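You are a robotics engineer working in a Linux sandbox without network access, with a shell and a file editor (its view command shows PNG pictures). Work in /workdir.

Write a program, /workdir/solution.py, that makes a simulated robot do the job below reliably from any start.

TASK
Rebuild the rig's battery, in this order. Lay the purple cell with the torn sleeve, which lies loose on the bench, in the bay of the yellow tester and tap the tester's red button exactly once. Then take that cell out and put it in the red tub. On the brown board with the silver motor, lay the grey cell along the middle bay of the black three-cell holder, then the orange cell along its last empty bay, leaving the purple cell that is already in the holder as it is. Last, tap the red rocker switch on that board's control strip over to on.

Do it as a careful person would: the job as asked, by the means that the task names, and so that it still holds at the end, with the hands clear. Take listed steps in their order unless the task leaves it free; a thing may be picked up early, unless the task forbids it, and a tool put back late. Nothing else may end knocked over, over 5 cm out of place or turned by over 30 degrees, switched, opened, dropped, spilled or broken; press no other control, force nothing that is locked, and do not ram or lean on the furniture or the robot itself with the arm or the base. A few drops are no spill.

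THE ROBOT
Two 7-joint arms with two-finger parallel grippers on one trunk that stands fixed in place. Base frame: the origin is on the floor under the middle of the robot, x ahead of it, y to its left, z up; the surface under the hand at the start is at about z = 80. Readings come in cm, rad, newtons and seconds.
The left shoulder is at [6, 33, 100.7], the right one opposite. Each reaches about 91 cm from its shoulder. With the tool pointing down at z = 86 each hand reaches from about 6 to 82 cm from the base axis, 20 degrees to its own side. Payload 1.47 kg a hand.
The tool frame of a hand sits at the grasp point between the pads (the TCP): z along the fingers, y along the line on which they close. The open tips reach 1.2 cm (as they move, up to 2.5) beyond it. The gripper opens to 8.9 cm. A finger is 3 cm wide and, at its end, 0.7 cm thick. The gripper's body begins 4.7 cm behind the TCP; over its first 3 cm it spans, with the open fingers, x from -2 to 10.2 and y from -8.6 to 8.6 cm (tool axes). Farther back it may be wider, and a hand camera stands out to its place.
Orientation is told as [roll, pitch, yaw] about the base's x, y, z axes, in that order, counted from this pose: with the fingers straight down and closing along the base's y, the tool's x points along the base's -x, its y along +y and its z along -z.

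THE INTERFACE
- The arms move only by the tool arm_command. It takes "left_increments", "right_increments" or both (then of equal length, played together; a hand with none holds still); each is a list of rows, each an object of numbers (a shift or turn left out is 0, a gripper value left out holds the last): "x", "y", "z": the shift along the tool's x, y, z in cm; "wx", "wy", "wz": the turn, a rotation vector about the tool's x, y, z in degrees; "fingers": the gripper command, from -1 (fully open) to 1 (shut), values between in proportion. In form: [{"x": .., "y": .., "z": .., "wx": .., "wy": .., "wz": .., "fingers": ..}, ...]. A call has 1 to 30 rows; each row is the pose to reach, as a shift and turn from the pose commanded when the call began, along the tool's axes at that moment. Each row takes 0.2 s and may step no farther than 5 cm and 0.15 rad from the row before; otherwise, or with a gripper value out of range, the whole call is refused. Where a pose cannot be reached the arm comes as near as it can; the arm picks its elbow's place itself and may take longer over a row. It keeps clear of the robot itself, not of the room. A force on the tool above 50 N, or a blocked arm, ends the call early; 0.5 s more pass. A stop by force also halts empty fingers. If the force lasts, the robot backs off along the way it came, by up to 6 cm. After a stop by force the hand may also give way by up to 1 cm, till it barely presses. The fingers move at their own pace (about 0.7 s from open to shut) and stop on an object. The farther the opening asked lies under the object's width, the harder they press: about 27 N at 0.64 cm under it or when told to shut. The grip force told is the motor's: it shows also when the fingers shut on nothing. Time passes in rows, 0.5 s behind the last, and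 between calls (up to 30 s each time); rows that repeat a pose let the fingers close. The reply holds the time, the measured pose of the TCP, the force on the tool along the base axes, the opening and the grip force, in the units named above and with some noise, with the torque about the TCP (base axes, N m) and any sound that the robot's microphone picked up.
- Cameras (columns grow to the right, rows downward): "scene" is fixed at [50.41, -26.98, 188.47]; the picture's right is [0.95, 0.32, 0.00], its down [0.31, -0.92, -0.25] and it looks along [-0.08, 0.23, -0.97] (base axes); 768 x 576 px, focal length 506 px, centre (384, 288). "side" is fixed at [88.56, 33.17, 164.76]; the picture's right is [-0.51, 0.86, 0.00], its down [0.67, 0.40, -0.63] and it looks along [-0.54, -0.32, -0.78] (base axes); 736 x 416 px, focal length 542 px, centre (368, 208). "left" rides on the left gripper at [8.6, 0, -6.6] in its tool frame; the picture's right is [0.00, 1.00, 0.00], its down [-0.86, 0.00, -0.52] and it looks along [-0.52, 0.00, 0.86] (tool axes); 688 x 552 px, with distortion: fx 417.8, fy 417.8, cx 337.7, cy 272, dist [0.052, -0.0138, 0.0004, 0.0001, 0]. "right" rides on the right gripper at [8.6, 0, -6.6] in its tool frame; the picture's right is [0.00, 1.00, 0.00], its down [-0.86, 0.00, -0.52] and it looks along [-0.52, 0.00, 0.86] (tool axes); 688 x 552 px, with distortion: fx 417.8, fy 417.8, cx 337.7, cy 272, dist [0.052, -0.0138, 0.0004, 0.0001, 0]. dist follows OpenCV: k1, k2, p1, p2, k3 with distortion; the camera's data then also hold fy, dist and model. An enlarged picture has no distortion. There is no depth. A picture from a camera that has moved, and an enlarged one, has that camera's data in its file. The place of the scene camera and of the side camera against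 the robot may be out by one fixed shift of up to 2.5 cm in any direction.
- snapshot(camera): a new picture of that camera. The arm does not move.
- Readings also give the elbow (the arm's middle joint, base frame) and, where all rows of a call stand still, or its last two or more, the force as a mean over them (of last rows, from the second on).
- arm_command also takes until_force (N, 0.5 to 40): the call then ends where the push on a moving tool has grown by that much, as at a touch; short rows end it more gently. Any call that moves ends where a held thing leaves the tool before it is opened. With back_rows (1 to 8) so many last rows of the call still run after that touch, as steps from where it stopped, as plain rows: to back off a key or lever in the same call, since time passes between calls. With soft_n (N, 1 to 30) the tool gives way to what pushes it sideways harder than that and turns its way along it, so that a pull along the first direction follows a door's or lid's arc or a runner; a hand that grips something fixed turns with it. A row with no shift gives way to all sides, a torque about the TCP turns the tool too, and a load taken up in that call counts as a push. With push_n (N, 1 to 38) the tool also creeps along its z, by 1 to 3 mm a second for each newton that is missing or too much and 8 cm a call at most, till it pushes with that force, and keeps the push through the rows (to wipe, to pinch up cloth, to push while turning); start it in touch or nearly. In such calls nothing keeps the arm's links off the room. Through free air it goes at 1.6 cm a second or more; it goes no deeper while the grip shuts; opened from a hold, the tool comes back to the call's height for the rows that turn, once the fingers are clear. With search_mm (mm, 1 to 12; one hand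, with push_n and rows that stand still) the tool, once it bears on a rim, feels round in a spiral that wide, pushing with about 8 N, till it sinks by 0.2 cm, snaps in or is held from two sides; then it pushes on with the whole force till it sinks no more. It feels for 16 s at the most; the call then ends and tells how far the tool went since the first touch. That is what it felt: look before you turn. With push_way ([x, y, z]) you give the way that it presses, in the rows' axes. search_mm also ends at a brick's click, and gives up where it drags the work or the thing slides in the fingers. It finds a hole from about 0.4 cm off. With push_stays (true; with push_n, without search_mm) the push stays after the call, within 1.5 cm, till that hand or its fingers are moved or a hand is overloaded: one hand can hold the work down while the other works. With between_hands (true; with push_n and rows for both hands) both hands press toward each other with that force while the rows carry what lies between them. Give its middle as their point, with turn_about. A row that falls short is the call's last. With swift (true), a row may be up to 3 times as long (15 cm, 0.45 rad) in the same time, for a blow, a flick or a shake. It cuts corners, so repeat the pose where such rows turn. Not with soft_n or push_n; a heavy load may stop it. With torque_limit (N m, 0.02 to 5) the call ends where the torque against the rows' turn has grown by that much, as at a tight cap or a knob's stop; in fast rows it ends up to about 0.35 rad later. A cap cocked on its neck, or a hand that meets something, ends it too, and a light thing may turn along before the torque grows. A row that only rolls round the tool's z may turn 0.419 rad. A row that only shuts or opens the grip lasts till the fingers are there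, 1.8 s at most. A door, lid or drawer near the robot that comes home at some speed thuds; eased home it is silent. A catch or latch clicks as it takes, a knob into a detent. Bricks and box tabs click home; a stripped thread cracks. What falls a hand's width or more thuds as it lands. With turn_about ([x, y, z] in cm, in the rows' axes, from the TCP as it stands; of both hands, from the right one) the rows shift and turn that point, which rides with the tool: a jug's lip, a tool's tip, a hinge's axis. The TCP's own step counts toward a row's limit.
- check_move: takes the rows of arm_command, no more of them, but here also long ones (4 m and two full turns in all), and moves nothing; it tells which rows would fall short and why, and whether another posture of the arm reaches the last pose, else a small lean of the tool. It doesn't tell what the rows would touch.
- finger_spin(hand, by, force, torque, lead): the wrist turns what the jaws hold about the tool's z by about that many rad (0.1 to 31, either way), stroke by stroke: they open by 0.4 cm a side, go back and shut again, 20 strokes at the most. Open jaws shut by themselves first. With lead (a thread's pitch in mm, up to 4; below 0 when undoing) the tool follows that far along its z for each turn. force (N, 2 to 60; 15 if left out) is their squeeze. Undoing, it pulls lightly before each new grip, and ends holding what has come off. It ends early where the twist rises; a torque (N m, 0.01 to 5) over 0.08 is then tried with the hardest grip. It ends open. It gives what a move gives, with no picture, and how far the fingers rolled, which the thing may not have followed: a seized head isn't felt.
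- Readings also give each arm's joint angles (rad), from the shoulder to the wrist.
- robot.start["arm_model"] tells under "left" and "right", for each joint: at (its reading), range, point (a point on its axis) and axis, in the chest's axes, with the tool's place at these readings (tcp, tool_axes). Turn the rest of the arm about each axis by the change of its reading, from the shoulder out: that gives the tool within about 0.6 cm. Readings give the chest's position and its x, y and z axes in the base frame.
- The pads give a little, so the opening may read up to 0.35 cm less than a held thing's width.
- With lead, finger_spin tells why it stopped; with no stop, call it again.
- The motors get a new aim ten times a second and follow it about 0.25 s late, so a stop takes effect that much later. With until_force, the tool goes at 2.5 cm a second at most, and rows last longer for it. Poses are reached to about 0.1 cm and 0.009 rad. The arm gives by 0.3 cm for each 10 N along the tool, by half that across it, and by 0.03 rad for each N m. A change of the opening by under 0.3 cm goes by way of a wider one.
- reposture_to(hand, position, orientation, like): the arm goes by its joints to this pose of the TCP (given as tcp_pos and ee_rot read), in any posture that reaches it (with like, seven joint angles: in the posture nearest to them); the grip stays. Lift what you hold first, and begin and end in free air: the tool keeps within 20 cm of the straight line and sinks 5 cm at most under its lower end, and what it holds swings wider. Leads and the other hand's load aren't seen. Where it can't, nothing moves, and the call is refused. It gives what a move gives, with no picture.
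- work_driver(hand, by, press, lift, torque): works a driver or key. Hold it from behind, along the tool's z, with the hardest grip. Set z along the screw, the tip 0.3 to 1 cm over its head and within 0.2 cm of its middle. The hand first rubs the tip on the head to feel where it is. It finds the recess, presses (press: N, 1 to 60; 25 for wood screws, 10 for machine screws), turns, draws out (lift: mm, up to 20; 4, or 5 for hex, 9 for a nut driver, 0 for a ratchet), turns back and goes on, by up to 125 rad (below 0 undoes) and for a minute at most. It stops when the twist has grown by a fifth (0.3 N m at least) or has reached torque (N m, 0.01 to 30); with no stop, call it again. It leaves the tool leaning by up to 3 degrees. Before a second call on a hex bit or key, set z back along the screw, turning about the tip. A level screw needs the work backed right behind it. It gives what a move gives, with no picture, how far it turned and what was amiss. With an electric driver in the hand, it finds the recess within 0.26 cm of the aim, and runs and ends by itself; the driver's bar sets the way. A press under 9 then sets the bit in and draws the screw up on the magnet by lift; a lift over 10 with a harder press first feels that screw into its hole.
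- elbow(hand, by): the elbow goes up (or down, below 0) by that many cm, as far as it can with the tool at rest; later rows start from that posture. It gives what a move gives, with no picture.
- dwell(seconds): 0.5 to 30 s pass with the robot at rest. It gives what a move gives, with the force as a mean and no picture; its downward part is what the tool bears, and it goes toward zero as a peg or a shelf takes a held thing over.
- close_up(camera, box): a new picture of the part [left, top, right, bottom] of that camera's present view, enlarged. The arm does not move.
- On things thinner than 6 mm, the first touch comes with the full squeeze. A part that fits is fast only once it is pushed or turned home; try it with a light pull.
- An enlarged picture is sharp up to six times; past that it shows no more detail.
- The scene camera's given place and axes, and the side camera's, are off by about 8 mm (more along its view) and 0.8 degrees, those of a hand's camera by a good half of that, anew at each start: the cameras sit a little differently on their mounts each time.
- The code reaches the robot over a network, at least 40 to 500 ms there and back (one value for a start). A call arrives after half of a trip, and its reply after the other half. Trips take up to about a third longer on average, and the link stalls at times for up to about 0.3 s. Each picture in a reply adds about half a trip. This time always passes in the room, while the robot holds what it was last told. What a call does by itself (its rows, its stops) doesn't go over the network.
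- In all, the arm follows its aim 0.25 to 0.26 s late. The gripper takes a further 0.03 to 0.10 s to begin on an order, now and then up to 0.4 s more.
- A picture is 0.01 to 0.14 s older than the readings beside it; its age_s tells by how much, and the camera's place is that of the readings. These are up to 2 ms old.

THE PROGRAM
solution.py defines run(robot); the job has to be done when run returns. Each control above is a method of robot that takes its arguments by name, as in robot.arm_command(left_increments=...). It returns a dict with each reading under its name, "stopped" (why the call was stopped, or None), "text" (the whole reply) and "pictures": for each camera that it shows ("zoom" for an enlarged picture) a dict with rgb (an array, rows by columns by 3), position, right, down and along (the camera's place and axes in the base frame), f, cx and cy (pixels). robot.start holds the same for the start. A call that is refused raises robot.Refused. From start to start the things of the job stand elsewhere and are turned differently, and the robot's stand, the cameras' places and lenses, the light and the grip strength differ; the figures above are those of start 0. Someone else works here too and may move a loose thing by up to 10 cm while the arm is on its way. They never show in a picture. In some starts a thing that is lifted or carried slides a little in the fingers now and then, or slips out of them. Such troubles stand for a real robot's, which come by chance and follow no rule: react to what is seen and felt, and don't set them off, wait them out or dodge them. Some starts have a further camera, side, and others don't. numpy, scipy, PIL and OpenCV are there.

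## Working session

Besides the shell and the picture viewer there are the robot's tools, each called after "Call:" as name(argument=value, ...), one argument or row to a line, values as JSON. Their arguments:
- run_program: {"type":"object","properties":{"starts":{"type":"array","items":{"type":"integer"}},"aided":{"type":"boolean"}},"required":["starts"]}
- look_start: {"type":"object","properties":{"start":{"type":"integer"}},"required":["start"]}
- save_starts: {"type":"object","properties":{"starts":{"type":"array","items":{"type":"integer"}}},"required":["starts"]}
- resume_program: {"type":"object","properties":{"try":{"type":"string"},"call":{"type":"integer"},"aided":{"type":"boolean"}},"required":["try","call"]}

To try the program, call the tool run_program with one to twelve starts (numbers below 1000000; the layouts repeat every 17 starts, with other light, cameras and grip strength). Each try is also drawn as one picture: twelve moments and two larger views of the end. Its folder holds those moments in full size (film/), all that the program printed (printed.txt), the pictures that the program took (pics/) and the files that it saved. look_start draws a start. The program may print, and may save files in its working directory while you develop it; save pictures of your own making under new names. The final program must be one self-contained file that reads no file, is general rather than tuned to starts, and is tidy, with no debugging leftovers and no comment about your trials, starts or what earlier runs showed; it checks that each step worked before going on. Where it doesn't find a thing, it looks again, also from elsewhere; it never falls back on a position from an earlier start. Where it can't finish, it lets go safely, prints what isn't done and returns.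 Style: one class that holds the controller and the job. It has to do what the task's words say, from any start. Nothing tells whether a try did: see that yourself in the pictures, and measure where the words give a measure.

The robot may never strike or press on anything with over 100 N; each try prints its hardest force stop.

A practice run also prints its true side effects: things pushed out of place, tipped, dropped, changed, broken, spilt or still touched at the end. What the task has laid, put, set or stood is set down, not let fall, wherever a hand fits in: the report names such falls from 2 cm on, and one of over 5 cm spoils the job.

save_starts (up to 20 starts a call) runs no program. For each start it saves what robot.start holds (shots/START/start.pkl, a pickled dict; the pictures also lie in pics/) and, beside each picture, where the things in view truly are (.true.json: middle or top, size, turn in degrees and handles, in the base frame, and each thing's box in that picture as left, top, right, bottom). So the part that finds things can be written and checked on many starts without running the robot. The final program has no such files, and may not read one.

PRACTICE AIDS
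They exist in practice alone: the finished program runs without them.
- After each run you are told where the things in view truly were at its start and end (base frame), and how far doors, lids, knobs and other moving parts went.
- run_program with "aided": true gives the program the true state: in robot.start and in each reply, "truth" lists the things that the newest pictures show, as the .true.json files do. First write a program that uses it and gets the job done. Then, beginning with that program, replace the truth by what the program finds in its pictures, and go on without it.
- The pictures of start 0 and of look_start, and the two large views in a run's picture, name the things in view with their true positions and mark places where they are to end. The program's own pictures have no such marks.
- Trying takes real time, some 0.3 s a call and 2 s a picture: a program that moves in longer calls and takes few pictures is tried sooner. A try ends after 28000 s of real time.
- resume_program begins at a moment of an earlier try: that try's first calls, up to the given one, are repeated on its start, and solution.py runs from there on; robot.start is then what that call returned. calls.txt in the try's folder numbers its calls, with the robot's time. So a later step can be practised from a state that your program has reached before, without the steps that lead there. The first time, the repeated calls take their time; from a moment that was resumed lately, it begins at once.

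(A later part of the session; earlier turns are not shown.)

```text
truly, at the end (base frame, cm): lithium cell with the torn sleeve middle [34.1, -21.7, 81.1], turned 22.0 degrees; tester bay top [43.2, -6.8, 81.3], turned -92.0 degrees; test button middle [39.2, -9.8, 82.3], slid to -0.0 (shut 0.0, open 0.2); spent cell tub middle [33.8, -22.0, 82.0], turned -158.0 degrees; grey lithium cell middle [64.6, 7.2, 81.4], turned -88.0 degrees; centre holder bay top [64.6, 7.2, 80.4], turned -88.0 degrees; orange lithium cell middle [62.6, 7.6, 81.4], turned 92.0 degrees; front holder bay top [62.6, 7.6, 80.4], turned -88.0 degrees; load switch middle [53.8, 30.0, 82.4], turned to 12.0 degrees (shut -12.0, open 12.0); cap middle [36.5, -60.0, 92.9], turned -90.0 degrees; bottle of rinse water middle [36.5, -60.0, 86.8], turned -90.0 degrees; fibreboard offcut middle [53.0, 45.0, 80.1], turned -20.0 degrees; flux cleaning toothbrush middle [27.5, -65.0, 80.8], turned -82.0 degrees; lab beaker middle [38.0, -70.5, 84.7], turned -90.0 degrees; charge switch middle [53.8, 25.5, 82.4], turned to -12.0 degrees (shut -12.0, open 12.0); fibreboard offcut middle [60.0, 43.8, 80.1], turned 20.0 degrees
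truly, parts that move: test button slides from 0 (shut) to 2 (open) mm: -0 at the start, -0 to -0 on the way, -0 at the end; load switch turns from -12 (shut) to 12 (open) degrees: -12 at the start, -12 to 12 on the way, 12 at the end; tester bay spring slides from -2 (shut) to 1 (open) mm: -1.6 at the start, -1.6 to 0.7 on the way, -1.6 at the end; speed dial turns from 0 (shut) to 240 (open) degrees: 0 at the start, 0 to 0 on the way, 0 at the end; charge switch turns from -12 (shut) to 12 (open) degrees: -12 at the start, -12 to -12 on the way, -12 at the end; fan test button slides from 0 (shut) to 2 (open) mm: -0 at the start, -0 to -0 on the way, -0 at the end; glue gun trigger turns from 0 (shut) to 16 (open) degrees: -0 at the start, -0 to -0 on the way, -0 at the end; front holder bay spring slides from -2 (shut) to 1 (open) mm: -1.6 at the start, -1.6 to -0.1 on the way, -0.1 at the end
Done.

start 387244: the program ran to its end; ended at 400 s after 194 calls; force stops 0; side effects: none; picture: runs/043_start387244/film.png
truly, at the start (base frame, cm): lithium cell with the torn sleeve middle [60.9, -13.6, 80.9], turned 68.0 degrees; tester bay top [53.0, -11.8, 81.3], turned -90.0 degrees; test button middle [49.1, -14.9, 82.3], slid to -0.0 (shut 0.0, open 0.2); spent cell tub middle [64.5, -36.4, 82.0], turned -152.0 degrees; grey lithium cell middle [51.7, 26.1, 80.9], turned 82.0 degrees; centre holder bay top [74.6, 2.2, 80.4], turned -88.0 degrees; orange lithium cell middle [39.7, -4.2, 80.9], turned 54.0 degrees; front holder bay top [72.6, 2.6, 80.4], turned -88.0 degrees; load switch middle [63.8, 25.0, 82.4], turned to -12.0 degrees (shut -12.0, open 12.0); speed dial middle [63.8, 15.5, 82.9], turned to 0.0 degrees (shut 0.0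, open 240.0); charge switch middle [63.8, 20.5, 82.4], turned to -12.0 degrees (shut -12.0, open 12.0); fan test button middle [63.8, 9.8, 82.5], slid to -0.0 (shut 0.0, open 0.2); battery board middle [69.0, 13.5, 82.2], turned -90.0 degrees; red motor wire middle [70.7, 9.3, 83.8]; cell tester middle [50.4, -12.0, 81.5], turned -90.0 degrees; tester bay spring middle [53.0, -15.2, 82.2], slid to -0.16 (shut -0.2, open 0.1)
truly, at the end (base frame, cm): lithium cell with the torn sleeve middle [64.8, -36.1, 81.1], turned 28.0 degrees; tester bay top [53.1, -12.0, 81.3], turned -92.0 degrees; test button middle [49.1, -15.0, 82.3], slid to -0.0 (shut 0.0, open 0.2); spent cell tub middle [64.5, -36.4, 82.0], turned -152.0 degrees; grey lithium cell middle [74.5, 2.2, 81.4], turned -88.0 degrees; centre holder bay top [74.4, 2.2, 80.4], turned -88.0 degrees; orange lithium cell middle [72.5, 2.6, 81.4], turned 92.0 degrees; front holder bay top [72.4, 2.6, 80.4], turned -88.0 degrees; load switch middle [63.8, 25.0, 82.4], turned to 12.0 degrees (shut -12.0, open 12.0); cap middle [46.5, -65.0, 92.9], turned -90.0 degrees; bottle of rinse water middle [46.5, -65.0, 86.8], turned -90.0 degrees; flux cleaning toothbrush middle [37.5, -70.0, 80.8], turned -82.0 degrees; fibreboard offcut middle [63.0, 40.0, 80.1], turned -20.0 degrees; lab beaker middle [48.0, -75.5, 84.7], turned -90.0 degrees; cell tester middle [50.5, -12.1, 81.5], turned -92.0 degrees
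truly, parts that move: test button slides from 0 (shut) to 2 (open) mm: -0 at the start, -0 to -0 on the way, -0 at the end; load switch turns from -12 (shut) to 12 (open) degrees: -12 at the start, -12 to 12 on the way, 12 at the end; speed dial turns from 0 (shut) to 240 (open) degrees: 0 at the start, 0 to 0 on the way, 0 at the end; charge switch turns from -12 (shut) to 12 (open) degrees: -12 at the start, -12 to -12 on the way, -12 at the end; fan test button slides from 0 (shut) to 2 (open) mm: -0 at the start, -0 to -0 on the way, -0 at the end; tester bay spring slides from -2 (shut) to 1 (open) mm: -1.6 at the start, -1.6 to 0.5 on the way, -1.6 at the end; front holder bay spring slides from -2 (shut) to 1 (open) mm: -1.6 at the start, -1.6 to -0.1 on the way, -0.1 at the end; glue gun trigger turns from 0 (shut) to 16 (open) degrees: -0 at the start, -0 to -0 on the way, -0 at the end
Done.
```

```bash
cd /workdir; md5sum solution.py runs/04[23]*/solution.py | awk '{print $1}' | sort | uniq -c; cat runs/04[23]*/printed.txt | sort | uniq -c; python3 - <<'E'
import glob, cv2, numpy as np
tiles=[]
for d in sorted(glob.glob('runs/04[23]*')):
    best=None
    for f in sorted(glob.glob(d+'/pics/*_left.png')+glob.glob(d+'/pics/*_right.png')):
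        im=cv2.imread(f); h=cv2.cvtColor(im,cv2.COLOR_BGR2HSV)
        m=((h[...,0]>30)&(h[...,0]<55)&(h[...,1]>70)&(h[...,2]>110)).astype(np.uint8)
        m=cv2.morphologyEx(m,cv2.MORPH_CLOSE,np.ones((7,7)))
        n,l,s,c=cv2.connectedComponentsWithStats(m)
        if n>1:
            k=1+s[1:,4].argmax()
            if s[k,4]>3500: best=(im,c[k])
    im,c=best; x,y=map(int,c); im=cv2.copyMakeBorder(im,100,100,100,100,0)
    t=im[y+10:y+190,x+10:x+190].copy(); cv2.putText(t,d.split('start')[1],(2,12),0,0.45,(255,255,255),1); tiles.append(t)
cv2.imwrite('dev/o.png',np.vstack([np.hstack(tiles[i:i+6]) for i in range(0,24,6)]))
E
grep -nE "open\(|pickle|truth|TODO|start [0-9]" solution.py
```

```text
     25 06485df8b906d319e7b00f3cb9c71c33
     24 Done.
```

View /workdir/dev/o.png

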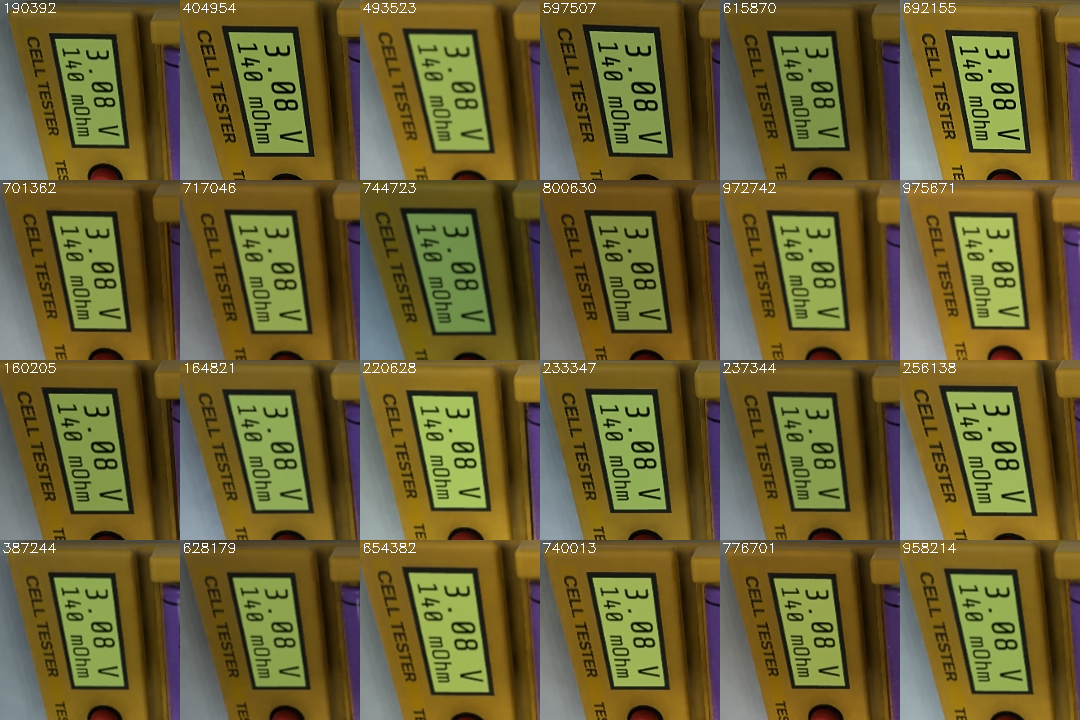

